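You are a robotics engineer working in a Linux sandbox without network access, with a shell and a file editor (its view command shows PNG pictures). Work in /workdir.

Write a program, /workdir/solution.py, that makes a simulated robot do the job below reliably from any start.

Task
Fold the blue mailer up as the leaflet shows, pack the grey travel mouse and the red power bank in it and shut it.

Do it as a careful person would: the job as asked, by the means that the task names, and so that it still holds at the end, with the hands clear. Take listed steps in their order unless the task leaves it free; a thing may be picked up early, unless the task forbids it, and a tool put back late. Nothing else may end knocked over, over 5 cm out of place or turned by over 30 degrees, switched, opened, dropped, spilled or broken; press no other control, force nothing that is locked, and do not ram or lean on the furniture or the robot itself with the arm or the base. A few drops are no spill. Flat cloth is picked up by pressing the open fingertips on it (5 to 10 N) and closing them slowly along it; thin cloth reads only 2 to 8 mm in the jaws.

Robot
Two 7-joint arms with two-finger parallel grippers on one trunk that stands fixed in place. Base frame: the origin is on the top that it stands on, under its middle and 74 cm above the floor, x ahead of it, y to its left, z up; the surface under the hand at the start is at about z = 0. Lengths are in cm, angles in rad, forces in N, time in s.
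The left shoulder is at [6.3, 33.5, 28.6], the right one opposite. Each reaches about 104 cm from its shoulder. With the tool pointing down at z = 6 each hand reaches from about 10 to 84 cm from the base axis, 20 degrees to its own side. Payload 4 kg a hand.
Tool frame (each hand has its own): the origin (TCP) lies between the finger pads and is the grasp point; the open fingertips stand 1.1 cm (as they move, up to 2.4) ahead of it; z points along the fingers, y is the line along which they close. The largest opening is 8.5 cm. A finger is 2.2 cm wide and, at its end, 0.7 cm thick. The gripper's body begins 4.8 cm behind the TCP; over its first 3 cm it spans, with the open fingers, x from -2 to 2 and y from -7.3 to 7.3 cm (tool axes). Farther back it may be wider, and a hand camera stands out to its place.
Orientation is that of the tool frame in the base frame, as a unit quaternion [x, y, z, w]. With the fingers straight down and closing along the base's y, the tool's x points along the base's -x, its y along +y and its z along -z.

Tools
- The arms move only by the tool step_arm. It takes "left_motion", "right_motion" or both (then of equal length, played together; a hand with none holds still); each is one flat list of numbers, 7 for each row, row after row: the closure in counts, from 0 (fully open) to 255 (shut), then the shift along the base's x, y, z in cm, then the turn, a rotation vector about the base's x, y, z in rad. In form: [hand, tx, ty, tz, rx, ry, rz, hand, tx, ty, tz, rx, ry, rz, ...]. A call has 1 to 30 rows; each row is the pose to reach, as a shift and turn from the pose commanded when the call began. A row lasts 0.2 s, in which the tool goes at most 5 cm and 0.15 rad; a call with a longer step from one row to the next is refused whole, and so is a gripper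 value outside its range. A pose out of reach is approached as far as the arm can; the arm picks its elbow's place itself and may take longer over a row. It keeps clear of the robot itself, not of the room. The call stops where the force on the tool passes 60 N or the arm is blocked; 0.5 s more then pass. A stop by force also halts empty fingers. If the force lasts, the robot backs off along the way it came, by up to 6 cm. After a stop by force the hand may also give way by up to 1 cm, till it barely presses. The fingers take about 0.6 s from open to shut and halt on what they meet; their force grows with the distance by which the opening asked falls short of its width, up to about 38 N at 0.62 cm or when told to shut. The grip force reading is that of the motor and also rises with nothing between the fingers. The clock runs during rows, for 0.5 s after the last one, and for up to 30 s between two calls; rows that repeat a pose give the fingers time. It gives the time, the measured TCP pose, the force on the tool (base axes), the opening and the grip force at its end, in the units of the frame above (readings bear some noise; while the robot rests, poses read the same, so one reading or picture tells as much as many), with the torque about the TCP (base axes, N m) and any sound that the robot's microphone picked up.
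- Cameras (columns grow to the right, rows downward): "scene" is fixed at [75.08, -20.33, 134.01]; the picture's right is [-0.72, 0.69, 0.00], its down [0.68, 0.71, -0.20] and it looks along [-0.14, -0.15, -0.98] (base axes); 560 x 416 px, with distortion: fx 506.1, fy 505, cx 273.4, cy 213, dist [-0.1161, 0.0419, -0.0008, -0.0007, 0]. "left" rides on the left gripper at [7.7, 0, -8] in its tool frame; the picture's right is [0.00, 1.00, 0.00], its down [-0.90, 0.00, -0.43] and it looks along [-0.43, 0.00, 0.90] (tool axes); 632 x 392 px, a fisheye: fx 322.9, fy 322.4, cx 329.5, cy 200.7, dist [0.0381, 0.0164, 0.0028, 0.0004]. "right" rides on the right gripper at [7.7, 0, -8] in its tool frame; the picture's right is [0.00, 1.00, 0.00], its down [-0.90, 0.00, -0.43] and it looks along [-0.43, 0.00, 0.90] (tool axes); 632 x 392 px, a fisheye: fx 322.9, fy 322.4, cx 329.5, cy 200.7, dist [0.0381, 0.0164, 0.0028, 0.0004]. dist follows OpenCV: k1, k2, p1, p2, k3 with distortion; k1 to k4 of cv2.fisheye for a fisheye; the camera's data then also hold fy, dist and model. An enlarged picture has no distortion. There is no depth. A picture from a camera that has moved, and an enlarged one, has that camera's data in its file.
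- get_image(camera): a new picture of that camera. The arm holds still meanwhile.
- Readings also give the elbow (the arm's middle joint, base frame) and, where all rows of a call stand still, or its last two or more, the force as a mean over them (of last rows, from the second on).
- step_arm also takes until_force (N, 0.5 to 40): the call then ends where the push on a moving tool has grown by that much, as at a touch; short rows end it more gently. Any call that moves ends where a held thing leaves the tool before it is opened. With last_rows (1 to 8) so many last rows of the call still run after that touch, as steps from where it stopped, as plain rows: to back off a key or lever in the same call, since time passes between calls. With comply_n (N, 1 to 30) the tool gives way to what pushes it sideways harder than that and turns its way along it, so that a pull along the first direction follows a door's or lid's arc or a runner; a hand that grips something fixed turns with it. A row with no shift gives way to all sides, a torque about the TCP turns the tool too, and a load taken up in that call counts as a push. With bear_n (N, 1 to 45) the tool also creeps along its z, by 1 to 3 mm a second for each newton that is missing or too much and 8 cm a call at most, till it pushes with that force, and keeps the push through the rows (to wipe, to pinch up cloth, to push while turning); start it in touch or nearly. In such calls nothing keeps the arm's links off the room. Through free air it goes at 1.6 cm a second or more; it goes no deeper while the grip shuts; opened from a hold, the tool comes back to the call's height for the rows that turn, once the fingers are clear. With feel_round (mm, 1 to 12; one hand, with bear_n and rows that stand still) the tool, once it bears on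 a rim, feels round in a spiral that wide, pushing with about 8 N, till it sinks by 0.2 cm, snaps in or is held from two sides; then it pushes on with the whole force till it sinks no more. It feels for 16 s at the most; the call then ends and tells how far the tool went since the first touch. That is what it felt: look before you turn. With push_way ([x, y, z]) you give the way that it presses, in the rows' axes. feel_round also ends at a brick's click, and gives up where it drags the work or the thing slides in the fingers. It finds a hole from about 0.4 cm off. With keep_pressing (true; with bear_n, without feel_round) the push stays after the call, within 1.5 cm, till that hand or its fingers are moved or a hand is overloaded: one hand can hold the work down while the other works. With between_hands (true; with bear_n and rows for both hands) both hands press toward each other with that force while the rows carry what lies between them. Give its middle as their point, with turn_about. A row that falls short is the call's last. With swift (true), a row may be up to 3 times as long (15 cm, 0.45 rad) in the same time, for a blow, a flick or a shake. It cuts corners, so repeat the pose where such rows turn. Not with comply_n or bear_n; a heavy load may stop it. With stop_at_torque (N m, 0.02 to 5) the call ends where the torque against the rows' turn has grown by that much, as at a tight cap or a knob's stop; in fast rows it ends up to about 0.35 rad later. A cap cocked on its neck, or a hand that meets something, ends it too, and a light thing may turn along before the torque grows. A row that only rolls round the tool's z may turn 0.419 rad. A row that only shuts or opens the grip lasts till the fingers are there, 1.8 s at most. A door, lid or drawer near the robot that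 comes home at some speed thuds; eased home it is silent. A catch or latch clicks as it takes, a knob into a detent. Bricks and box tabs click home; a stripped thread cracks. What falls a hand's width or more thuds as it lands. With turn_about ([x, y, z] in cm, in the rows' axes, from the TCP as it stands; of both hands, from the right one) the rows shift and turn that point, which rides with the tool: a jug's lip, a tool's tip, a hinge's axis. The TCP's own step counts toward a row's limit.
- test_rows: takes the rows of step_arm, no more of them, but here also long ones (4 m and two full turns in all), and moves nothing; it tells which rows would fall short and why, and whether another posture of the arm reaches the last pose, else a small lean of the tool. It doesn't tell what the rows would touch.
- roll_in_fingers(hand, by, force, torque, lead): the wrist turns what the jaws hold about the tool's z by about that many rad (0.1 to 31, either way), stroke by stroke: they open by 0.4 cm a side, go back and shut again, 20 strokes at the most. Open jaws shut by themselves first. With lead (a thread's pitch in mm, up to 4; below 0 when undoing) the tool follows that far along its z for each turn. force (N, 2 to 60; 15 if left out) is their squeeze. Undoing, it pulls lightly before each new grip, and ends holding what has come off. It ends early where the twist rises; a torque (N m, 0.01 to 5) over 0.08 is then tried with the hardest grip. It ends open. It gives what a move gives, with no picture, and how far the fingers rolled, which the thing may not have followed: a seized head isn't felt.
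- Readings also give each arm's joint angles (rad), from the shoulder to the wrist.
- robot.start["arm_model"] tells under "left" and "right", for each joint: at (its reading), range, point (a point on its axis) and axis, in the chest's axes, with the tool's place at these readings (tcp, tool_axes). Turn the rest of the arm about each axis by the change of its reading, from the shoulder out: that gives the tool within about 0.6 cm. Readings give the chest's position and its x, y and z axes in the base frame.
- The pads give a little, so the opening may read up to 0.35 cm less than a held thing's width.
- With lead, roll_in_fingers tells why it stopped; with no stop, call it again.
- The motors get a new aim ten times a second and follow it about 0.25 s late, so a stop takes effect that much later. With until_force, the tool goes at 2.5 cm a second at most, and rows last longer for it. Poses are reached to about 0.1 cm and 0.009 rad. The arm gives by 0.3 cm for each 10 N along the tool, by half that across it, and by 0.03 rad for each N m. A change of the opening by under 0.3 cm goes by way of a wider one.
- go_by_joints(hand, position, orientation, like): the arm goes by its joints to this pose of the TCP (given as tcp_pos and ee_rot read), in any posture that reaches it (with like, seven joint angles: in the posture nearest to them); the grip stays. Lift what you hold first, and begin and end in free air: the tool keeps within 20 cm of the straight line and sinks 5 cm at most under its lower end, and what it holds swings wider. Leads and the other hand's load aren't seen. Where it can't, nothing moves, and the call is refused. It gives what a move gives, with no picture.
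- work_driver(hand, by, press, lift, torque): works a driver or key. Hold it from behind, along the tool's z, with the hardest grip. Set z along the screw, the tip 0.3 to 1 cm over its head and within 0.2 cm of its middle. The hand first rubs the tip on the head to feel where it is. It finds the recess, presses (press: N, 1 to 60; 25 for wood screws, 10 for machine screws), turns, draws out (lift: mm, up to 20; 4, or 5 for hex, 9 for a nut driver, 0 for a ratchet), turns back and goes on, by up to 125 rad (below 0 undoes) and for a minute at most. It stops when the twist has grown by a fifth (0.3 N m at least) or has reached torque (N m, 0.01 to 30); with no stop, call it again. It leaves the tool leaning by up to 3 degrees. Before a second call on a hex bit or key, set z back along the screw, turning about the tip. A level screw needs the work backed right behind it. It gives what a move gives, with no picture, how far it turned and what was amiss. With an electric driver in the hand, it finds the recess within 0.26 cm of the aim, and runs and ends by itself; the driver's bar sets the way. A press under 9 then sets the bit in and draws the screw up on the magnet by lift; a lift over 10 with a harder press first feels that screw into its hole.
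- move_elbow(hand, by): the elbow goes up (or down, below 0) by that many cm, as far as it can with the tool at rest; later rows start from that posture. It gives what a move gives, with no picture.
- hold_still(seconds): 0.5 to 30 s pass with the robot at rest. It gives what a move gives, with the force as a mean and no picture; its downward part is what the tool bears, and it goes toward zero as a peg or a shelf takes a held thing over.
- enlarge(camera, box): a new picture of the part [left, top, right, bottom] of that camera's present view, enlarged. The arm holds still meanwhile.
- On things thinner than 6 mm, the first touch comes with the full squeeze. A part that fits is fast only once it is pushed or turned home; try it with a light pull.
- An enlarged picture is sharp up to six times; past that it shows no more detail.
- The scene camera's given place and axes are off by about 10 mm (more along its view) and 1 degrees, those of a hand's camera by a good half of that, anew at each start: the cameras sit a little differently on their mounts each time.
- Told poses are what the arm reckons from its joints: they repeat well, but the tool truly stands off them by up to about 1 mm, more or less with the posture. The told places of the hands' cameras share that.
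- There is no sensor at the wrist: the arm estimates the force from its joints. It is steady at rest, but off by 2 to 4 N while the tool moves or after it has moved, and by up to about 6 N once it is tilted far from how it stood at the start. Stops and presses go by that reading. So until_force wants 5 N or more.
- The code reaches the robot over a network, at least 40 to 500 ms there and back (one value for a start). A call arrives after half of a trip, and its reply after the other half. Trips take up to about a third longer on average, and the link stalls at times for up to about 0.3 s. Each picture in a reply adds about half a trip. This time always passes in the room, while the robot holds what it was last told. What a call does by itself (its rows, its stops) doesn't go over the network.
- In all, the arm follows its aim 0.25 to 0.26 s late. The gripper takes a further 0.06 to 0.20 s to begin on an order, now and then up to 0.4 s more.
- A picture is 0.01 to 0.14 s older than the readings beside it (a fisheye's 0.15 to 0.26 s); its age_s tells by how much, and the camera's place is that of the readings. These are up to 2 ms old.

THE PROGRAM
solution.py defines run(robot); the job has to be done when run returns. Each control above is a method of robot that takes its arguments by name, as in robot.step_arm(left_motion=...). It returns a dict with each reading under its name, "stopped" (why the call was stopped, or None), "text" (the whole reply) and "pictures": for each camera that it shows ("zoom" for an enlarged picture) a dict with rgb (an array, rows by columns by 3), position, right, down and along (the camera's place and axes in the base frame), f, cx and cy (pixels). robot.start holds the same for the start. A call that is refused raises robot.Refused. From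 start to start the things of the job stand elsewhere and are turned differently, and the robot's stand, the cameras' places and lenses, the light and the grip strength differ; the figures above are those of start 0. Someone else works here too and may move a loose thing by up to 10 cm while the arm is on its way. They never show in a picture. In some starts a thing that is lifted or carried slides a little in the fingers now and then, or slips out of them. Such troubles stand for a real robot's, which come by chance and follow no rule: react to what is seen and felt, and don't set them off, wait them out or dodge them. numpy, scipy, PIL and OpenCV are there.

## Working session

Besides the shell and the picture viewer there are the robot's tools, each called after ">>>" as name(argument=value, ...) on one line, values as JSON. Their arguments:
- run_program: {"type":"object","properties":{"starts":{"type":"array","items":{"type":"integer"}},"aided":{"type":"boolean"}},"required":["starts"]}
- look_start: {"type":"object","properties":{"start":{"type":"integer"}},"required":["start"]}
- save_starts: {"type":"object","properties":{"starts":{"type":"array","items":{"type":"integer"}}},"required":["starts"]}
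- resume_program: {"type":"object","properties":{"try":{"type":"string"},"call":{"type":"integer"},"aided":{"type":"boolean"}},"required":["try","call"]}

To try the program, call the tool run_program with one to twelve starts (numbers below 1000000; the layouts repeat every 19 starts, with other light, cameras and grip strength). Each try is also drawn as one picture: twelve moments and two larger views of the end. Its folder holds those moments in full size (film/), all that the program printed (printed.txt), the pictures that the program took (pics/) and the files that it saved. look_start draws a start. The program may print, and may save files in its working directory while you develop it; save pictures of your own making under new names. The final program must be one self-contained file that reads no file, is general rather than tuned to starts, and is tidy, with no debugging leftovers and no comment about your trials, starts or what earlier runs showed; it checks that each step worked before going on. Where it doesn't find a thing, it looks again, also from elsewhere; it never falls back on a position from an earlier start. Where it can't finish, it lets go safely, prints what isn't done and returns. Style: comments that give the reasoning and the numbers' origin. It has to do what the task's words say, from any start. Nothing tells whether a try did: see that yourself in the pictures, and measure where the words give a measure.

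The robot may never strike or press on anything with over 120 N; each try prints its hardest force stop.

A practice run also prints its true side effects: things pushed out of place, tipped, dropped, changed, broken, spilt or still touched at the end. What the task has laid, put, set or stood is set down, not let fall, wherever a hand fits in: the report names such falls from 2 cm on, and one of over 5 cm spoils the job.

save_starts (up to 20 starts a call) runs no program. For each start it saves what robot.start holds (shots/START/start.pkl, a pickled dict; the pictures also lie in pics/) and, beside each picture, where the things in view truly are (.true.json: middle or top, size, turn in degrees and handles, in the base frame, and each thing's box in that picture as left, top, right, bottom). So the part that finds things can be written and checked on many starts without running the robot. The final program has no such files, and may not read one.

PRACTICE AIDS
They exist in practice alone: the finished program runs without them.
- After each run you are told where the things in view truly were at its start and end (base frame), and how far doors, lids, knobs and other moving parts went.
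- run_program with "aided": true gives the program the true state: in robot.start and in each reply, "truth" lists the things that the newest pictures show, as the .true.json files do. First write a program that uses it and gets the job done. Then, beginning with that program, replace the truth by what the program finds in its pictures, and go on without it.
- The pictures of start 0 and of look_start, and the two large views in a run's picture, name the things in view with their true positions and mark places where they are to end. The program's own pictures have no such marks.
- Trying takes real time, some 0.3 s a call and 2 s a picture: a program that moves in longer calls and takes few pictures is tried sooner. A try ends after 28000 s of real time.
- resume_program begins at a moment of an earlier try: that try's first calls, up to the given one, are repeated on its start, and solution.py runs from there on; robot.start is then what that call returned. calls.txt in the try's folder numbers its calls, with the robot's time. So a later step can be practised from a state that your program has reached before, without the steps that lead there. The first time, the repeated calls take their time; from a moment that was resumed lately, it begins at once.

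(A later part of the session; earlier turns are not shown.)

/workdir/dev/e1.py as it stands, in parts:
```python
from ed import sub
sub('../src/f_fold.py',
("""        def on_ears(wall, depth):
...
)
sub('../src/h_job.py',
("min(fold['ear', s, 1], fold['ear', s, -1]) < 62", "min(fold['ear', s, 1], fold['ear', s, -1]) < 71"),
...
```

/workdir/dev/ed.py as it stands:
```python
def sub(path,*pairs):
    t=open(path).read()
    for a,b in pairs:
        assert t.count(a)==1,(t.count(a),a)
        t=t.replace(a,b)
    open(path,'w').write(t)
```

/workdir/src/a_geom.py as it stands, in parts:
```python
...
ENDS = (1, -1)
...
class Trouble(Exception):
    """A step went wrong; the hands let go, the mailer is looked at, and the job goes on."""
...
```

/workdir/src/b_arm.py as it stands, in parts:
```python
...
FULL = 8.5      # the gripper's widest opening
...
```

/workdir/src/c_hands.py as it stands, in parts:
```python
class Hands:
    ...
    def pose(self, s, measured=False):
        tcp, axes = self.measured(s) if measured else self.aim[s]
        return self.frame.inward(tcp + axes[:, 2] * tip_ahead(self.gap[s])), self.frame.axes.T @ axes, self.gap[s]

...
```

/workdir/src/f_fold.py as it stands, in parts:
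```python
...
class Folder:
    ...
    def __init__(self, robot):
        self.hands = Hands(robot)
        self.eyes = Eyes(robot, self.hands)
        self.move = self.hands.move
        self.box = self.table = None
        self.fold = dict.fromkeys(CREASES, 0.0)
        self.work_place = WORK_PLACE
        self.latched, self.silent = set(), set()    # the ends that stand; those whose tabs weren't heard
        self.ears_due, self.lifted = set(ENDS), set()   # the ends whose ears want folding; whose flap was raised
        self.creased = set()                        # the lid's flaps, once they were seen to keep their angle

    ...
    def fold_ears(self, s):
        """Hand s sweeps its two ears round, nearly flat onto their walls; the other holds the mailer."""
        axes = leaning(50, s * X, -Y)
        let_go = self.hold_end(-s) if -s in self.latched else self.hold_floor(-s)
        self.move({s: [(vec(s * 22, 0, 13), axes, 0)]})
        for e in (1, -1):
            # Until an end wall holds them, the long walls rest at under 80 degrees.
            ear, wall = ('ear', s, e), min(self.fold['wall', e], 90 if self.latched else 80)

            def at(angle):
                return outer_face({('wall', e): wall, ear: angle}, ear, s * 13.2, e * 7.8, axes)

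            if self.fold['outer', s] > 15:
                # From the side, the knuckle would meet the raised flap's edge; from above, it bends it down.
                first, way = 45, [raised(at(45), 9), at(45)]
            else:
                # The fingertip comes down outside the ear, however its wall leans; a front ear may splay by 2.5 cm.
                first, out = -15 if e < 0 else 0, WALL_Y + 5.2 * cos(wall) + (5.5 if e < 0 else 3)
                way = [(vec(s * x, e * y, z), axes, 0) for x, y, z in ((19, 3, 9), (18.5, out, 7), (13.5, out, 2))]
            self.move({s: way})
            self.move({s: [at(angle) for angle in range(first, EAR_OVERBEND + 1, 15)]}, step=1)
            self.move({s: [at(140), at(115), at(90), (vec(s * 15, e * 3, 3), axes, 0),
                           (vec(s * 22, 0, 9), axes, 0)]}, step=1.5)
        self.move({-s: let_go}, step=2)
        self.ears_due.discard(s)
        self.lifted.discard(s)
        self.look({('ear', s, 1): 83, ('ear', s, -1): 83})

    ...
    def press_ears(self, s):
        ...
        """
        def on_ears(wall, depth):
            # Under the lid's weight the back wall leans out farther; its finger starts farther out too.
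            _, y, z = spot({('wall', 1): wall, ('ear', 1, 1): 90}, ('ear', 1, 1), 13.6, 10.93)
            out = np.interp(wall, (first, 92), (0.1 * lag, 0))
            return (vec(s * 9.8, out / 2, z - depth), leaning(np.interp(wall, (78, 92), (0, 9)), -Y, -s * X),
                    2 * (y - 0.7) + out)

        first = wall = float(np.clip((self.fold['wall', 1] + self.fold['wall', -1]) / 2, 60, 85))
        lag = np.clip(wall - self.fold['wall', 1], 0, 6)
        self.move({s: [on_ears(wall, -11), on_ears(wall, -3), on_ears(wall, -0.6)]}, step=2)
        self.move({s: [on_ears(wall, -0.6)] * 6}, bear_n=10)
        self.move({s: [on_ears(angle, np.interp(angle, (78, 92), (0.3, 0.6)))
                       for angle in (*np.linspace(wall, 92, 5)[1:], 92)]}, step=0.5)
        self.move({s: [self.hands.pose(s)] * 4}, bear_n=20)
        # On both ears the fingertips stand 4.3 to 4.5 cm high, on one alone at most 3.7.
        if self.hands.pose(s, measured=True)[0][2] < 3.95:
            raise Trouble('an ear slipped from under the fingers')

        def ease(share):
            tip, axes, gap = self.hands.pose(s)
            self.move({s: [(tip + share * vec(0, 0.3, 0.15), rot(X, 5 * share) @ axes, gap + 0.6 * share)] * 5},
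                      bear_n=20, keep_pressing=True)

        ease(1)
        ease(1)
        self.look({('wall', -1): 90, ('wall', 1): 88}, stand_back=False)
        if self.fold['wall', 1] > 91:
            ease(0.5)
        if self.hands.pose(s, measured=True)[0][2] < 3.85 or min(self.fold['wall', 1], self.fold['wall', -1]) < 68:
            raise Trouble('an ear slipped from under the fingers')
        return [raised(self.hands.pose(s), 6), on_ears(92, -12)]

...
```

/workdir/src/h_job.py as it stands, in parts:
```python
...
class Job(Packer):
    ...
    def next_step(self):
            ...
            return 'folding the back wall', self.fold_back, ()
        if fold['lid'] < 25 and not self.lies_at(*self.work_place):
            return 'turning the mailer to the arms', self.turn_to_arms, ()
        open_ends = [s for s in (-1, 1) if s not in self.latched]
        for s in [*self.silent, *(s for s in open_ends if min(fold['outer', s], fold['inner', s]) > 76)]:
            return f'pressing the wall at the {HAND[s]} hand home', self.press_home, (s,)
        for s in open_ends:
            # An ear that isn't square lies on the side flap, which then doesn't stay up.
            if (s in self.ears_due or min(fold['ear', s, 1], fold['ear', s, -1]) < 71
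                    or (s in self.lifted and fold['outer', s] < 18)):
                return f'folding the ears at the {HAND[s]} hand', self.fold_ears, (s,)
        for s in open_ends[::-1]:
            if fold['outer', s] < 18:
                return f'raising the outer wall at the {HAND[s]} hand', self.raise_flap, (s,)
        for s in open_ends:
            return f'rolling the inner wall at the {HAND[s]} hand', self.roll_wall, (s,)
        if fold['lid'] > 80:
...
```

```bash
cd /workdir/dev; cat > e2.py <<'EOF'
from ed import sub
sub('../src/f_fold.py',
("""                    2 * (y - 0.7) + out)""", """                    min(FULL, 2 * (y - 0.7) + out))"""),
("""        if self.hands.pose(s, measured=True)[0][2] < 3.95:
            raise Trouble('an ear slipped from under the fingers')
""", """        check(3.95)
"""),
("""        if self.hands.pose(s, measured=True)[0][2] < 3.85 or min(self.fold['wall', 1], self.fold['wall', -1]) < 68:
            raise Trouble('an ear slipped from under the fingers')
""", """        check(3.85, min(self.fold['wall', 1], self.fold['wall', -1]))
"""),
("""        first = wall = float(np.clip(""", """        def check(height, wall=90):
            if self.hands.pose(s, measured=True)[0][2] < height or wall < 68:
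                self.least_ear[s] = 75
                raise Trouble('an ear slipped from under the fingers')

        first = wall = float(np.clip("""),
("""        self.creased = set()  ""","""        self.least_ear = dict.fromkeys(ENDS, 62)    # the angle below which an ear is folded again
        self.creased = set()  """),
("""        self.ears_due.discard(s)
""", """        self.ears_due.discard(s)
        self.least_ear[s] = 62
"""))
sub('../src/h_job.py',
("min(fold['ear', s, 1], fold['ear', s, -1]) < 71", "min(fold['ear', s, 1], fold['ear', s, -1]) < self.least_ear[s]"))
EOF
python3 e2.py; cd ..; LIMIT=45 sh mk.sh; cd dev; timeout 200 python3 mock.py 12 0 2>&1 | tail -4; timeout 100 python3 mock2.py 2>&1 | tail -4; cd ..; sh mk.sh final; cat src/a_geom.py src/b_arm.py src/d_eyes.py
```

```text
0 raising the outer wall at the righ
0 rolling the inner wall at the righ
0 rolling the inner wall at the left
0 creasing the tuck flap l 10 [-6, 46, -16, 135, -101, 71, 2] s12 crease_tuck:8
15 | q0 lean25 n5 | q0 lean-12 n3 | 3s
16 | q2 lean25 n17 | q0 lean-12 n3 | 4s
17 | q2 lean25 n17 | q0 lean12 n4 [r 8 lead:1]| 4s
18 | q0 lean25 n18 | q3 lean25 n5 | 4s
"""Fold the blue mailer as its leaflet shows, pack the mouse and the power bank, shut it.

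Lengths are in cm and angles in degrees, unless they go to the robot. Most ways are laid out
in the mailer's own frame: the origin lies on the table under the middle of its floor, x runs
along its long side, y toward the lid. The left hand works at the end s = +1 (x > 0), the
right hand at the end s = -1. e = -1 stands for the front wall, e = +1 for the back wall.
"""
import math
import re

import cv2
import numpy as np
from scipy.spatial.transform import Rotation

X, Y, Z = np.eye(3)
ENDS = (1, -1)
HAND = {1: 'left', -1: 'right'}


class Trouble(Exception):
    """A step went wrong; the hands let go, the mailer is looked at, and the job goes on."""


# ------------------------------------------------------------------------------ geometry

def vec(*values):
    return np.array(values, float)


def unit(v):
    return np.asarray(v, float) / np.linalg.norm(v)


def sin(deg):
    return math.sin(math.radians(deg))


def cos(deg):
    return math.cos(math.radians(deg))


def bearing(v):
    return math.degrees(math.atan2(v[1], v[0]))


def wrapped(deg, period=360):
    return (deg + period / 2) % period - period / 2


def rot(axis, deg):
    """The matrix of a turn about a unit axis."""
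    x, y, z = axis
    cross = np.array([[0, -z, y], [z, 0, -x], [-y, x, 0]])
    return np.eye(3) + sin(deg) * cross + (1 - cos(deg)) * cross @ cross


def turn_between(first, second):
    """The rotation vector (rad) that leads from one orientation to another."""
    return Rotation.from_matrix(second @ first.T).as_rotvec()


def pointing(along, camera):
    """Tool axes: the fingers point along `along`, the hand's camera stands toward `camera`."""
    z = unit(along)
    x = unit(camera - z * (z @ camera))
    return np.column_stack([x, np.cross(z, x), z])


def leaning(deg, toward, camera):
    """Tool axes: fingers down, the wrist leaning by `deg` toward the level way `toward`."""
    return pointing(-(unit(toward) * sin(deg) + Z * cos(deg)), camera)


class Frame:
    """A place on the table with a heading."""

    def __init__(self, origin=(0, 0), yaw=0.0):
        self.origin, self.yaw, self.axes = vec(origin[0], origin[1], 0), yaw, rot(Z, yaw)

    def outward(self, points):
        return np.asarray(points, float) @ self.axes.T + self.origin

    def inward(self, points):
        return (np.asarray(points, float) - self.origin) @ self.axes


# ---------------------------------------------------------------------------- the mailer

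CARD = 0.3                  # thickness; the creases lie in the middle of it
WALL_TOP = 6.6              # height of a rolled end wall
END_X, WALL_Y = 9.84, 5.9   # the creases round the floor
TOP_X, INNER_X = 16.15, 16.82   # the double crease over which an end wall is rolled
LID_Y, TUCK_Y = 12.2, 23.67
EAR_X, WING_X = 9.5, 8.7


def lay_out_blank():
    """Each panel's parent, crease (a point and the way it folds) and outline on the flat blank.

    The figures were measured on pictures of the blank, rectified onto the table's plane.
    """
    def mirrored(half):
        return half + [(-x, y) for x, y in reversed(half) if x]

    panels = {
        'floor': (None, None, None, mirrored([(END_X, -WALL_Y), (END_X, WALL_Y)])),
        ('wall', -1): ('floor', (0, -WALL_Y), -X, mirrored(
            [(0, -11.0), (0.7, -11.3), (1.05, -12.05), (EAR_X, -12.05), (EAR_X, -WALL_Y)])),
        ('wall', 1): ('floor', (0, WALL_Y), X, mirrored([(EAR_X, WALL_Y), (EAR_X, LID_Y)])),
        'lid': (('wall', 1), (0, LID_Y), X, mirrored([(WING_X, LID_Y), (WING_X, TUCK_Y)])),
        'tuck': ('lid', (0, TUCK_Y), X, mirrored(
            [(8.05, TUCK_Y), (8.05, 26.5), (7.85, 27.4), (7.35, 28.15), (6.6, 28.62), (5.75, 28.8)])),
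    }
    ear = [(EAR_X, 6.2), (10.3, 6.05), (14.4, 6.05), (14.75, 6.4), (14.75, 10.25), (12.4, 11.6),
           (EAR_X, 11.85)]
    wing = [(WING_X, 12.3), (10.3, 12.8), (11.7, 14.0), (12.8, 15.3), (13.8, 17.1), (13.8, 20.75),
            (WING_X, 22.6)]
    strips = (('outer', END_X, 6.0, TOP_X, 6.0), ('top', TOP_X, 5.55, INNER_X, 5.55),
              ('inner', INNER_X, 5.55, 22.5, 5.25))
    for s in ENDS:
        for e in (1, -1):
            panels['ear', s, e] = (('wall', e), (s * EAR_X, 0), -s * Y, [(s * x, e * y) for x, y in ear])
        panels['wing', s] = ('lid', (s * WING_X, 0), -s * Y, [(s * x, y) for x, y in wing])
        parent = 'floor'
        for name, x0, w0, x1, w1 in strips:
            outline = [(s * x0, -w0), (s * x1, -w1), (s * x1, w1), (s * x0, w0)]
            panels[name, s] = (parent, (s * x0, 0), -s * Y, outline)
            parent = (name, s)
    return panels


PANELS = lay_out_blank()
CREASES = [name for name in PANELS if name != 'floor']
UPRIGHT = {('wall', -1): 90, ('wall', 1): 90}


def placed(fold):
    """For the crease angles `fold` (0 = flat): each panel's turn and shift from the flat blank."""
    out = {'floor': (np.eye(3), np.zeros(3))}
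    for name in CREASES:
        parent, at, axis, _ = PANELS[name]
        turn, shift = out[parent]
        if fold.get(name):
            bend, hinge = rot(axis, fold[name]), vec(*at, CARD / 2)
            turn, shift = turn @ bend, shift + turn @ (hinge - bend @ hinge)
        out[name] = (turn, shift)
    return out


def spot(fold, name, x, y, z=CARD / 2):
    """Where a point of the flat blank is once folded; z = 0 is the card's outer face."""
    turn, shift = placed(fold)[name]
    return turn @ vec(x, y, z) + shift


def backed(pose, distance, gap=None):
    """A pose (fingertip, tool axes, opening) drawn back along its fingers, maybe with another opening."""
    return pose[0] - distance * pose[1][:, 2], pose[1], pose[2] if gap is None else gap


def raised(pose, height):
    return pose[0] + Z * height, pose[1], pose[2]


def swung(pose, point, axis, deg):
    """A pose turned about an axis through a point."""
    turn = rot(axis, deg)
    return turn @ (pose[0] - point) + point, turn @ pose[1], pose[2]


# ------------------------------------------------------------------------------ the arms

FULL = 8.5      # the gripper's widest opening
WRIST = 31.0    # from the TCP back to the last bending joint, as in the arm's model


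def tip_ahead(gap):
    """How far the fingertips stand ahead of the TCP: 1.1 open, 2.4 shut, on 5.7 cm links."""
    return min(2.4, math.sqrt(5.7 ** 2 - (gap / 2 - 0.5) ** 2) - 3.19)


def hand_balls(gap):
    """Balls (x, y, z, radius) in the tool frame that cover the gripper and its camera."""
    tip, side = tip_ahead(gap), gap / 2
    knuckle = vec(0, 4.6 + 1.2 * gap / FULL, -6.2 - 3 * gap / FULL)
    root = vec(0, side + 1.7, tip - 5.0)
    finger = [(0, side + 0.5, tip - back, 1.1) for back in (0.9, 2.2, 3.5)]
    finger += [(*(root + (knuckle - root) * t), 1.6) for t in (0, 0.5, 1)]
    balls = finger + [(x, -y, z, r) for x, y, z, r in finger]
    balls += [(0, 0, -6.8, 2.6), (7.6, 0, -10.2, 2.6), (5.5, 2, -15, 2.4), (5.5, -2, -15, 2.4),
              (-3.4, 0, -10.2, 2.2)]
    return np.array(balls + [(0, 0, -back, 4.3) for back in np.arange(12.5, WRIST + 2, 3.2)])


def distance(balls, points):
    return (np.linalg.norm(balls[:, None, :3] - points, axis=2) - balls[:, 3:]).min()


class Arm:
    """One arm's kinematics, from the model that the robot tells at the start."""

    def __init__(self, start, hand):
        model, chest = start['arm_model'][hand], vec(*start['chest position'])
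        self.at, self.limits = vec(*model['at']), np.array(model['range'])
        self.points = np.array(model['point']) + chest
        self.axes = np.array([unit(axis) for axis in model['axis']])
        self.tcp = vec(*model['tcp']) + chest
        self.tool = Rotation.from_matrix(np.array(model['tool_axes']).T).as_matrix()
        self.shoulder = self.points[1]

    def forward(self, angles):
        """TCP, tool axes, and a point and the axis of each joint."""
        bends = Rotation.from_rotvec(self.axes * (angles - self.at)[:, None]).as_matrix()
        turn, shift, points, axes = np.eye(3), np.zeros(3), [], []
        for point, axis, bend in zip(self.points, self.axes, bends):
            points.append(turn @ point + shift)
            axes.append(turn @ axis)
            turn, shift = turn @ bend, shift + turn @ (point - bend @ point)
        return turn @ self.tcp + shift, turn @ self.tool, np.array(points), np.array(axes)

    @staticmethod
    def swivel(points):
        """How far (rad) the elbow is swung from straight up, about the shoulder-wrist line."""
        line = unit(points[5] - points[1])
        up, elbow = unit(Z - line * line[2]), points[3] - points[1]
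        return math.atan2(elbow @ np.cross(up, line), elbow @ up)

    def room(self, angles):
        """Degrees left to the nearest end of a joint."""
        return math.degrees(np.minimum(angles - self.limits[:, 0], self.limits[:, 1] - angles).min())

    def solve(self, tcp, tool, swivel, angles):
        """The joint angles for a pose that lie nearest to `angles`, or None (damped Newton)."""
        for _ in range(40):
            here, axes_here, points, axes = self.forward(angles)
            swing = self.swivel(points)
            error = np.r_[(tcp - here) / 30, turn_between(axes_here, tool),
                          0.3 * (math.radians(swivel) - swing)]
            if np.abs(error).max() < 2e-3:
                return angles
            slope = np.zeros((7, 7))
            slope[:3], slope[3:6] = np.cross(axes, here - points).T / 30, axes.T
            for i in range(4):
                moved = points.copy()
                moved[i + 1:] += 1e-4 * np.cross(axes[i], points[i + 1:] - points[i])
                slope[6, i] = 0.3 * (self.swivel(moved) - swing) / 1e-4
            change = slope.T @ np.linalg.solve(slope @ slope.T + 1e-4 * np.eye(7), error)
            angles = angles + change * min(1, 0.4 / np.abs(change).max())
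            angles[3] = max(angles[3], 0.05)
        return None

    def posture(self, tcp, tool, swivel):
        """Joint angles for a pose with the elbow up, of the two wrist flips the freer; or None."""
        wrist = tcp - WRIST * tool[:, 2] - self.shoulder
        heading = math.atan2(wrist[1], wrist[0]) * self.axes[0][2]
        for bend in (1.2, -0.6):
            angles = self.solve(tcp, tool, swivel, vec(heading, 0.7, 0, 1.2, 0, bend, 0))
            if angles is not None:
                flipped = angles + vec(0, 0, 0, 0, math.pi, -2 * angles[5], math.pi)
                return max((wrapped(a, 2 * math.pi) for a in (angles, flipped)),
                           key=lambda a: min(self.room(a), 20) - abs(a[4]))
        return None

    def balls(self, angles, gap):
        """Balls (x, y, z, radius) in the base frame that cover the arm and its hand."""
        tcp, tool, points, _ = self.forward(angles)
        hand = hand_balls(gap)
        hand[:, :3] = hand[:, :3] @ tool.T + tcp
        links = [np.linspace(points[a], points[b], 12) for a, b in ((1, 3), (3, 5))]
        return np.vstack([hand, np.c_[np.vstack(links), np.full(24, 6.0)]])


# -------------------------------------------------------------------------------- seeing

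class View:
    """One picture: where points fall in it, and what its pixels may be."""

    def __init__(self, camera, picture, mount, balls):
        self.camera, self.picture, self.mount = camera, picture, mount
        self.remount(np.zeros(6))
        rgb = cv2.GaussianBlur(picture['rgb'].astype(np.float32), (0, 0), 0.7)
        # The bright, warm pixels are mostly table: scaled to be neutral, they undo the colour cast.
        warm = rgb[(rgb[..., 2] < 1.1 * rgb[..., 0]) & (rgb.max(2) < 250) & (rgb.min(2) > 20)]
        if len(warm) > 100:
            bright = warm[warm.sum(1) >= np.median(warm.sum(1))]
            rgb = rgb / np.median(bright / bright[:, :1], axis=0).astype(np.float32)
            self.table_light = float(np.median(bright[:, 0]))
        else:
            self.table_light = 180.0
        self.rgb = rgb
        self.open = self.past_robot(balls)
        # (blue - red) / blue is about 0.5 on the card and under 0.2 on grey and black things.
        # Cloth of a deeper blue has less green than the card's two thirds of its blue.
        red, green, blue = rgb.transpose(2, 0, 1)
        self.blue = np.minimum((blue - red) / (blue + 20) - 0.27, (green + 8) / (blue + 8) - 0.45)
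        self.card = np.clip(cv2.resize(self.blue, None, fx=0.5, fy=0.5, interpolation=cv2.INTER_AREA) * 10,
                            -1, 1) * cv2.resize(self.open, None, fx=0.5, fy=0.5)

    def remount(self, fix):
        """Correct the told camera pose by a shift (cm) and a turn (degrees) in its mount's axes."""
        told = self.picture
        turn = Rotation.from_rotvec(self.mount @ np.radians(fix[3:])).as_matrix()
        self.eye = np.asarray(told['position']) + self.mount @ fix[:3]
        self.axes = turn @ np.column_stack([told['right'], told['down'], told['along']])

    def project(self, points):
        """Pixel (column, row) of each point, by OpenCV's lens models."""
        told = self.picture
        local = (np.asarray(points, float) - self.eye) @ self.axes
        off_axis = np.hypot(local[..., 0], local[..., 1]) + 1e-9
        k = told.get('dist')
        if k is not None and told.get('model') == 'fisheye':
            angle = np.arctan2(off_axis, local[..., 2])
            scale = angle * np.polyval([*k[::-1], 1], np.minimum(angle, 1.5) ** 2) / off_axis
            x, y = local[..., 0] * scale, local[..., 1] * scale
        else:
            depth = np.maximum(local[..., 2], 0.1 * off_axis)
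            x, y = local[..., 0] / depth, local[..., 1] / depth
            if k is not None:
                r2 = np.minimum(x * x + y * y, 1.0)
                scale = 1 + k[0] * r2 + k[1] * r2 ** 2 + k[4] * r2 ** 3
                x, y = (x * scale + 2 * k[2] * x * y + k[3] * (r2 + 2 * x * x),
                        y * scale + k[2] * (r2 + 2 * y * y) + 2 * k[3] * x * y)
        return np.stack([told['f'] * x + told['cx'], told.get('fy', told['f']) * y + told['cy']], -1)

    def past_robot(self, balls):
        """1 where the picture looks past the robot, 0 where an arm or a hand may be."""
        mask = np.ones(self.rgb.shape[:2], np.float32)
        slack = 2.0 if self.camera == 'scene' else 0.3      # what the told camera pose may be off by
        ring = np.radians(np.arange(0, 360, 30))
        for *centre, radius in balls:
            ray = centre - self.eye
            if ray @ self.axes[:, 2] > radius + 1:
                across = pointing(ray, self.axes[:, 0] + 0.1 * self.axes[:, 1])
                rim = centre + (radius + slack) * np.c_[np.cos(ring), np.sin(ring)] @ across[:, :2].T
                cv2.fillPoly(mask, [self.project(rim).astype(np.int32)], 0)
        return mask


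def sample(image, pixels):
    """An image's values at an array of pixels; 0 outside it."""
    grid = pixels.reshape(-1, pixels.shape[-2], 2).astype(np.float32)
    return cv2.remap(image, grid, None, cv2.INTER_LINEAR).reshape(pixels.shape[:-1])


def climb(score, start, steps, halvings):
    """Pattern search: walk each parameter by its step while the score rises, then halve the steps."""
    best, top = np.array(start, float), score(start)
    for scale in 0.5 ** np.arange(halvings):
        for _ in range(8):
            before = top
            for i in np.flatnonzero(steps):
                for step in (steps[i] * scale, -steps[i] * scale):
                    trial = best.copy()
                    trial[i] += step
                    value = score(trial)
                    if value > top:
                        best, top = trial, value
                        break
            if top == before:
                break
    return best, top


class Outline:
    """The mailer's panels as rims of points. A state is x, y, yaw and the crease angles."""

    def __init__(self):
        self.rims, self.spans, first = {}, [], 0
        for name, (_, _, _, corners) in PANELS.items():
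            corners = np.array(corners, float)
            rim = np.vstack([np.linspace(a, b, 2 * math.ceil(np.linalg.norm(b - a) / 0.9) + 1)[1::2]
                             for a, b in zip(corners, np.roll(corners, -1, 0))])
            self.rims[name] = np.c_[rim, np.full(len(rim), CARD / 2)]
            self.spans.append(slice(first, first + len(rim)))
            first += len(rim)

    def points(self, state):
        """All rim points in the base frame, and their panels' normals."""
        frame, panels = Frame(state[:2], state[2]), placed(dict(zip(CREASES, state[3:])))
        points = [self.rims[name] @ turn.T + shift for name, (turn, shift) in panels.items()]
        normals = [np.tile(turn[:, 2], (len(self.rims[name]), 1)) for name, (turn, _) in panels.items()]
        return frame.outward(np.vstack(points)), np.vstack(normals) @ frame.axes.T

    @staticmethod
    def pixels(view, points, normals):
        """The rims as the camera sees them: cut edges aren't blue, so only the nearer face counts."""
        side = np.sign(np.sum((view.eye - points) * normals, axis=1, keepdims=True))
        return view.project(points + side * normals * CARD / 2)

    def silhouette(self, pixels, shape):
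        mask = np.zeros(shape, np.uint8)
        for span in self.spans:
            cv2.fillPoly(mask, [np.round(pixels[span] * 8).astype(np.int32)], 1, shift=3)
        return mask

    def cover(self, views, state):
        """Blue pixels under the silhouette, less the others under it."""
        shape = self.points(state)
        return sum(float(view.card[self.silhouette(self.pixels(view, *shape) / 2 - 0.25,
                                                   view.card.shape) > 0].sum()) for view in views)

    def edges(self, view, shape, reach):
        """Match the silhouette's points with the nearest end of the blue along their normals.

        Gives the matched points' numbers, normals and pixels, and how many points were in view.
        """
        pixels = self.pixels(view, *shape)
        mask = self.silhouette(pixels, view.blue.shape).astype(np.float32)
        along = np.vstack([np.roll(pixels[span], -1, 0) - np.roll(pixels[span], 1, 0) for span in self.spans])
        normal = along[:, ::-1] * (1, -1) / (np.linalg.norm(along, axis=1, keepdims=True) + 1e-9)

        def beside(image, offsets):
            return sample(image, pixels[:, None] + np.asarray(offsets)[:, None] * normal[:, None])

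        sides = beside(mask, (-2.5, 2.5))
        normal[sides[:, 1] > sides[:, 0]] *= -1
        in_view = ((beside(mask, (2.5, 4.0)).max(1) < 0.1) & (beside(mask, (-2.0, -3.0)).min(1) > 0.9)
                   & (beside(view.open, (-4.0, 0.0, 4.0)).min(1) > 0.9))
        offsets = np.arange(-reach - 2, reach + 3.0)
        blue, free = beside(view.blue, offsets), beside(view.open, offsets)
        inside, outside = blue[:, 2:-2], blue[:, 3:-1]
        ends = (inside > 0) & (outside <= 0) & (blue[:, :-4] > 0) & (blue[:, 4:] <= 0) & (free[:, 4:] > 0.9)
        where = np.where(ends, offsets[2:-2] + inside / np.maximum(inside - outside, 1e-6), np.inf)
        nearest = where[np.arange(len(where)), np.abs(where).argmin(1)]
        found = np.flatnonzero(in_view & np.isfinite(nearest))
        return found, normal[found], pixels[found] + nearest[found, None] * normal[found], in_view.sum()

    def fit(self, views, state, spread, fixes, calibrate=False):
        """Gauss-Newton on the silhouette's edges, with `spread` as each parameter's prior deviation.

        With `calibrate`, the cameras' mounting errors in `fixes` are solved for too. Gives the
        state, and for each view how many edge points it shows and how many of them fit.
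        """
        cameras, free = list(fixes) if calibrate else [], np.flatnonzero(spread)
        guess = np.r_[state[free], np.zeros(6 * len(cameras))]
        # The cameras are told to about 1 cm and 1 degree.
        weight = 1 / np.r_[spread[free], np.ones(6 * len(cameras))] ** 2
        state = state.copy()
        for reach in (24, 24, 16, 10, 6, 4, 3, 3) if calibrate else (12, 8, 6, 4, 3, 3):
            shape = self.points(state)
            nudged = [self.points(state + 0.05 * np.eye(len(state))[i]) for i in free]
            now = np.concatenate([state[free]] + [fixes[camera] for camera in cameras])
            hessian, gradient, tally = np.diag(weight), weight * (guess - now), []
            for view in views:
                view.remount(fixes[view.camera])
                found, normal, target, in_view = self.edges(view, shape, reach)

                def misses(points, normals):
                    return np.sum((target - self.pixels(view, points[found], normals[found])) * normal, axis=1)

                miss, slope = misses(*shape), np.zeros((len(found), len(now)))
                for i, other in enumerate(nudged):
                    slope[:, i] = (miss - misses(*other)) / 0.05
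                for i in range(6 * calibrate):
                    view.remount(fixes[view.camera] + 0.05 * np.eye(6)[i])
                    slope[:, len(free) + 6 * cameras.index(view.camera) + i] = (miss - misses(*shape)) / 0.05
                # Neighbouring points err alike, so each counts as if it were 3 px off, or 0.3 cm
                # where that is more; outliers count less.
                slack = np.maximum(3, 0.3 * view.picture['f'] / np.linalg.norm(shape[0][found] - view.eye, axis=1))
                trust = 1 / (1 + (3 * miss / reach) ** 2) ** 2 / slack ** 2
                hessian += slope.T @ (slope * trust[:, None])
                gradient += slope.T @ (miss * trust)
                tally.append((in_view, np.sum(np.abs(miss) < slack)))
            change = np.linalg.solve(hessian, gradient)
            state[free] += change[:len(free)]
            for camera, part in zip(cameras, change[len(free):].reshape(-1, 6)):
                fixes[camera] = fixes[camera] + part
        for view in views:
            view.remount(fixes[view.camera])
        return state, np.array(tally)

    def find_blank(self, views):
        """The flat blank anywhere within the arms' reach: the largest patch of blue, turned to fit."""
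        grid = np.stack(np.meshgrid(np.arange(-20, 110.0), np.arange(-110, 110.0), [CARD]), -1)[:, :, 0]
        blue = np.max([sample(view.card, view.project(grid) / 2) for view in views], axis=0)
        patch = cv2.GaussianBlur(np.maximum(blue, 0), (0, 0), 9)
        middle = grid[np.unravel_index(patch.argmax(), patch.shape)]
        # The blank's middle of area lies 6.5 cm behind its floor's.
        starts = [np.r_[(middle - 6.5 * rot(Z, yaw) @ Y)[:2], yaw, np.zeros(len(CREASES))]
                  for yaw in range(0, 360, 10)]
        start = max(starts, key=lambda state: self.cover(views, state))
        return climb(lambda state: self.cover(views, state), start, vec(2, 2, 4), 3)[0]


def find_table_edge(views, blank):
    """The table's edge in front of the blank, where bright table gives way to dark floor.

    Gives a frame on the edge, next to the robot's base: x runs along it, y into the table.
    """
    reach, along = np.arange(2, 40, 0.25), np.arange(-40, 40.0)
    best = (0.0, None)
    for yaw in blank.yaw + np.arange(-50, 50, 0.5):
        line = Frame(blank.origin, yaw)
        grid = line.outward(np.stack(np.meshgrid(along, -reach, [0.0]), -1)[:, :, 0])
        drop, count = np.zeros(len(reach) - 4), np.zeros(len(reach) - 4)
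        for view in views:
            pixels = view.project(grid)
            light = sample(view.rgb[..., 0].copy(), pixels) / view.table_light
            usable = (sample(view.open, pixels) > 0.9) & (sample(view.blue, pixels) < -0.05)
            both = usable[:-4] & usable[4:]
            drop += np.sum(np.clip(light[:-4] - light[4:], -0.5, 0.5) * both, axis=1)
            count += both.sum(1)
        contrast = drop / (count + 20)
        if contrast.max() > best[0]:
            edge = Frame(line.outward(-Y * reach[contrast.argmax() + 2]), yaw)
            best = (contrast.max(), Frame(edge.outward(X * edge.inward(np.zeros(3))[0]), yaw))
    return best[1] if best[0] > 0.12 else None
```

>>> run_program(starts=[57,58,60,61,64,65,66,67,68,69,70,72])

```text
start 57: the program ran to its end; ended at 622 s after 269 calls; force stops 0; side effects: none; picture: runs/062_start57/film.png
truly, at the start (base frame, cm): blue mailer middle [61.6, -34.9, 0.2], turned 115.0 degrees; grey travel mouse middle [66.7, -63.7, 1.1], turned -40.0 degrees; blue mailer inside top [61.3, -35.1, 0.3], turned 115.0 degrees; red power bank middle [27.6, -35.8, 0.9], turned -127.0 degrees; blue mailer right inner wall middle [53.2, -16.9, 0.2], turned to 0.0 degrees (shut 90.0, open 0.0); blue mailer right wall top middle [54.6, -20.0, 0.2], turned to 0.0 degrees (shut 90.0, open 0.0); blue mailer left lid wing middle [50.0, -52.5, 0.2], turned to 0.0 degrees (shut 90.0, open 0.0); blue mailer right outer wall middle [56.1, -23.1, 0.2], turned to -0.0 degrees (shut 90.0, open 0.0); leaflet middle [28.4, -65.4, 13.3], turned 138.0 degrees; blue mailer right front ear middle [64.6, -20.1, 0.2], turned to -0.0 degrees (shut 90.0, open 0.0); blue mailer tuck flap middle [37.7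, -46.1, 0.2], turned to -0.0 degrees (shut 90.0, open 0.0); blue mailer lid middle [45.4, -42.5, 0.2], turned to -0.0 degrees (shut 90.0, open 0.0); blue mailer left back ear middle [58.7, -49.7, 0.2], turned to 0.0 degrees (shut 90.0, open 0.0); blue mailer right back ear middle [48.4, -27.7, 0.2], turned to 0.0 degrees (shut 90.0, open 0.0); blue mailer back wall middle [53.4, -38.7, 0.2], turned to -0.0 degrees (shut 90.0, open 0.0); blue mailer left outer wall middle [67.1, -46.7, 0.2], turned to -0.0 degrees (shut 90.0, open 0.0)
truly, at the end (base frame, cm): blue mailer right wall top middle [45.3, -14.0, 6.5], turned to 83.0 degrees (shut 90.0, open 0.0); blue mailer left wall top middle [47.3, -32.9, 6.5], turned to 87.1 degrees (shut 90.0, open 0.0); blue mailer right outer wall middle [45.2, -13.7, 3.3], turned to 89.6 degrees (shut 90.0, open 0.0); blue mailer right front ear middle [48.7, -13.7, 3.3], turned to 89.5 degrees (shut 90.0, open 0.0); blue mailer right lid wing middle [45.3, -15.0, 3.9], turned to 94.2 degrees (shut 90.0, open 0.0); blue mailer right inner wall middle [45.3, -14.4, 3.4], turned to 96.3 degrees (shut 90.0, open 0.0); blue mailer left outer wall middle [47.3, -33.3, 3.3], turned to 89.6 degrees (shut 90.0, open 0.0); blue mailer left lid wing middle [47.1, -32.0, 3.9], turned to 92.4 degrees (shut 90.0, open 0.0); blue mailer left inner wall middle [47.3, -32.6, 3.4], turned to 92.3 degrees (shut 90.0, open 0.0); blue mailer lid middle [46.3, -23.5, 6.2], turned to 91.1 degrees (shut 90.0, open 0.0); blue mailer front wall middle [52.3, -22.8, 3.3], turned to 87.0 degrees (shut 90.0, open 0.0); blue mailer tuck flap middle [51.9, -22.9, 3.2], turned to 88.5 degrees (shut 90.0, open 0.0); blue mailer back wall middle [40.5, -24.1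, 3.3], turned to 91.2 degrees (shut 90.0, open 0.0); leaflet middle [28.4, -65.4, 13.3], turned 138.0 degrees; dishcloth middle [15.9, 5.5, 1.6], its own corners [[14.9, -0.7, 0.2], [6.7, 1.9, 0.1], [20.9, 16.9, 0.1], [30.6, 0.1, 0.1]], 33% lying open; red plug middle [78.7, -62.1, 0.6], turned 135.0 degrees
truly, parts that move: blue mailer right inner wall turns from 90 (shut) to 0 (open) degrees: 0 at the start, 0 to 108.8 on the way, 96.3 at the end; blue mailer right wall top turns from 90 (shut) to 0 (open) degrees: 0 at the start, 0 to 99.3 on the way, 83 at the end; blue mailer left lid wing turns from 90 (shut) to 0 (open) degrees: 0 at the start, 0 to 172 on the way, 92.4 at the end; blue mailer right outer wall turns from 90 (shut) to 0 (open) degrees: -0 at the start, -0.1 to 91.4 on the way, 89.6 at the end; blue mailer right front ear turns from 90 (shut) to 0 (open) degrees: -0 at the start, -29.7 to 160.6 on the way, 89.5 at the end; blue mailer tuck flap turns from 90 (shut) to 0 (open) degrees: -0 at the start, -0 to 109 on the way, 88.5 at the end; blue mailer lid turns from 90 (shut) to 0 (open) degrees: -0 at the start, -2.3 to 91.1 on the way, 91.1 at the end; blue mailer left back ear turns from 90 (shut) to 0 (open) degrees: 0 at the start, -11.4 to 163.1 on the way, 89.5 at the end
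The mailer is folded, packed and shut.

start 58: the program ran to its end; ended at 577 s after 270 calls; force stops 0; side effects: none; picture: runs/062_start58/film.png
truly, at the start (base frame, cm): blue mailer middle [61.6, -39.1, 0.2], turned 133.0 degrees; grey travel mouse middle [60.0, -67.9, 1.1], turned 103.0 degrees; blue mailer inside top [61.3, -39.4, 0.3], turned 133.0 degrees; red power bank middle [23.4, -36.1, 0.9], turned 177.0 degrees; blue mailer lid middle [48.4, -51.3, 0.2], turned to -0.0 degrees (shut 90.0, open 0.0); blue mailer tuck flap middle [42.2, -57.1, 0.2], turned to -0.0 degrees (shut 90.0, open 0.0); leaflet middle [24.2, -62.3, 13.3], turned 137.0 degrees; blue mailer right lid wing middle [40.9, -43.3, 0.2], turned to 0.0 degrees (shut 90.0, open 0.0); blue mailer back wall middle [54.9, -45.3, 0.2], turned to -0.0 degrees (shut 90.0, open 0.0); blue mailer left lid wing middle [55.9, -59.5, 0.2], turned to 0.0 degrees (shut 90.0, open 0.0); blue mailer right back ear middle [46.8, -36.3, 0.2], turned to 0.0 degrees (shut 90.0, open 0.0); blue mailer left back ear middle [63.3, -54.1, 0.2], turned to 0.0 degrees (shut 90.0, open 0.0); dishcloth middle [15.9, 5.5, 1.6], its own corners [[14.9, -0.6, 0.2], [6.7, 1.9, 0.1], [20.9, 16.9, 0.1], [30.6, 0.1, 0.1]], 33% lying open; blue mailer right outer wall middle [52.7, -29.6, 0.2], turned to -0.0 degrees (shut 90.0, open 0.0); blue mailer right inner wall middle [48.0, -24.5, 0.2], turned to 0.0 degrees (shut 90.0, open 0.0); blue mailer right wall top middle [50.4, -27.0, 0.2], turned to 0.0 degrees (shut 90.0, open 0.0)
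truly, at the end (base frame, cm): blue mailer middle [46.7, -22.6, 0.2], turned 94.0 degrees; blue mailer right wall top middle [46.0, -13.1, 6.5], turned to 83.1 degrees (shut 90.0, open 0.0); blue mailer left wall top middle [47.4, -32.1, 6.5], turned to 83.7 degrees (shut 90.0, open 0.0); blue mailer right outer wall middle [46.0, -12.8, 3.3], turned to 89.6 degrees (shut 90.0, open 0.0); blue mailer right lid wing middle [46.0, -14.0, 3.9], turned to 91.6 degrees (shut 90.0, open 0.0); blue mailer right inner wall middle [46.0, -13.5, 3.4], turned to 96.2 degrees (shut 90.0, open 0.0); blue mailer left outer wall middle [47.4, -32.4, 3.3], turned to 89.6 degrees (shut 90.0, open 0.0); blue mailer left lid wing middle [47.2, -31.2, 3.9], turned to 91.4 degrees (shut 90.0, open 0.0); blue mailer left inner wall middle [47.3, -31.7, 3.4], turned to 95.6 degrees (shut 90.0, open 0.0); blue mailer lid middle [46.6, -22.6, 6.2], turned to 91.1 degrees (shut 90.0, open 0.0); blue mailer front wall middle [52.6, -22.2, 3.3], turned to 89.1 degrees (shut 90.0, open 0.0); blue mailer tuck flap middle [52.3, -22.2, 3.2], turned to 88.5 degrees (shut 90.0, open 0.0); blue mailer back wall middle [40.9, -23.0, 3.3], turned to 91.2 degrees (shut 90.0, open 0.0); leaflet middle [24.2, -62.3, 13.3], turned 137.0 degrees; dishcloth middle [15.9, 5.5, 1.6], its own corners [[14.9, -0.6, 0.2], [6.7, 1.9, 0.1], [20.9, 16.9, 0.1], [30.6, 0.1, 0.1]], 33% lying open; red plug middle [78.8, -62.1, 0.6], turned 135.0 degrees
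truly, parts that move: blue mailer lid turns from 90 (shut) to 0 (open) degrees: -0 at the start, -2.4 to 91.1 on the way, 91.1 at the end; blue mailer tuck flap turns from 90 (shut) to 0 (open) degrees: -0 at the start, -0 to 109.3 on the way, 88.5 at the end; blue mailer right lid wing turns from 90 (shut) to 0 (open) degrees: 0 at the start, 0 to 172 on the way, 91.6 at the end; blue mailer back wall turns from 90 (shut) to 0 (open) degrees: -0 at the start, -0.3 to 144.7 on the way, 91.2 at the end; blue mailer left lid wing turns from 90 (shut) to 0 (open) degrees: 0 at the start, -0.3 to 172 on the way, 91.4 at the end; blue mailer right back ear turns from 90 (shut) to 0 (open) degrees: 0 at the start, -16.4 to 168.4 on the way, 89.5 at the end; blue mailer left back ear turns from 90 (shut) to 0 (open) degrees: 0 at the start, -16.3 to 162.2 on the way, 89.5 at the end; blue mailer right outer wall turns from 90 (shut) to 0 (open) degrees: -0 at the start, -0.1 to 92.6 on the way, 89.6 at the end
The mailer is folded, packed and shut.

start 60: the program ran to its end; ended at 603 s after 289 calls; force stops 0; side effects: none; picture: runs/062_start60/film.png
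truly, at the start (base frame, cm): blue mailer middle [62.4, -38.0, 0.2], turned 124.0 degrees; grey travel mouse middle [63.3, -66.0, 1.1], turned 105.0 degrees; blue mailer inside top [62.1, -38.2, 0.3], turned 124.0 degrees; red power bank middle [29.3, -35.2, 0.9], turned 8.0 degrees; leaflet middle [24.4, -63.9, 13.3], turned 135.0 degrees; blue mailer tuck flap middle [40.4, -52.7, 0.2], turned to -0.0 degrees (shut 90.0, open 0.0); blue mailer lid middle [47.5, -47.9, 0.2], turned to -0.0 degrees (shut 90.0, open 0.0); blue mailer left lid wing middle [53.5, -57.2, 0.2], turned to 0.0 degrees (shut 90.0, open 0.0); blue mailer right inner wall middle [51.4, -21.4, 0.2], turned to 0.0 degrees (shut 90.0, open 0.0); dishcloth middle [15.9, 5.5, 1.6], its own corners [[14.9, -0.6, 0.2], [6.7, 1.9, 0.1], [20.9, 16.9, 0.1], [30.6, 0.1, 0.1]], 33% lying open; blue mailer right lid wing middle [41.3, -38.8, 0.2], turned to 0.0 degrees (shut 90.0, open 0.0); blue mailer back wall middle [54.9, -43.0, 0.2], turned to -0.0 degrees (shut 90.0, open 0.0); blue mailer left back ear middle [61.7, -53.0, 0.2], turned to 0.0 degrees (shut 90.0, open 0.0); blue mailer right wall top middle [53.3, -24.3, 0.2], turned to 0.0 degrees (shut 90.0, open 0.0); blue mailer right back ear middle [48.3, -32.9, 0.2], turned to 0.0 degrees (shut 90.0, open 0.0); blue mailer right outer wall middle [55.2, -27.2, 0.2], turned to -0.0 degrees (shut 90.0, open 0.0)
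truly, at the end (base frame, cm): blue mailer left wall top middle [47.3, -31.1, 6.5], turned to 88.4 degrees (shut 90.0, open 0.0); blue mailer right wall top middle [46.2, -12.1, 6.5], turned to 81.8 degrees (shut 90.0, open 0.0); blue mailer left outer wall middle [47.3, -31.5, 3.3], turned to 89.6 degrees (shut 90.0, open 0.0); blue mailer right outer wall middle [46.2, -11.8, 3.3], turned to 89.6 degrees (shut 90.0, open 0.0); blue mailer left lid wing middle [47.2, -30.3, 3.9], turned to 91.6 degrees (shut 90.0, open 0.0); blue mailer right lid wing middle [46.2, -13.0, 3.9], turned to 91.5 degrees (shut 90.0, open 0.0); blue mailer right inner wall middle [46.2, -12.5, 3.5], turned to 97.5 degrees (shut 90.0, open 0.0); blue mailer left inner wall middle [47.3, -30.8, 3.4], turned to 90.9 degrees (shut 90.0, open 0.0); blue mailer lid middle [46.7, -21.6, 6.2], turned to 91.1 degrees (shut 90.0, open 0.0); blue mailer front wall middle [52.7, -21.3, 3.3], turned to 89.1 degrees (shut 90.0, open 0.0); blue mailer tuck flap middle [52.4, -21.3, 3.2], turned to 88.5 degrees (shut 90.0, open 0.0); blue mailer back wall middle [40.9, -22.0, 3.3], turned to 91.2 degrees (shut 90.0, open 0.0); leaflet middle [24.4, -63.9, 13.3], turned 135.0 degrees; dishcloth middle [15.9, 5.5, 1.6], its own corners [[14.9, -0.6, 0.2], [6.7, 1.9, 0.1], [20.9, 16.9, 0.1], [30.6, 0.1, 0.1]], 33% lying open; red plug middle [78.8, -62.1, 0.6], turned 135.0 degrees
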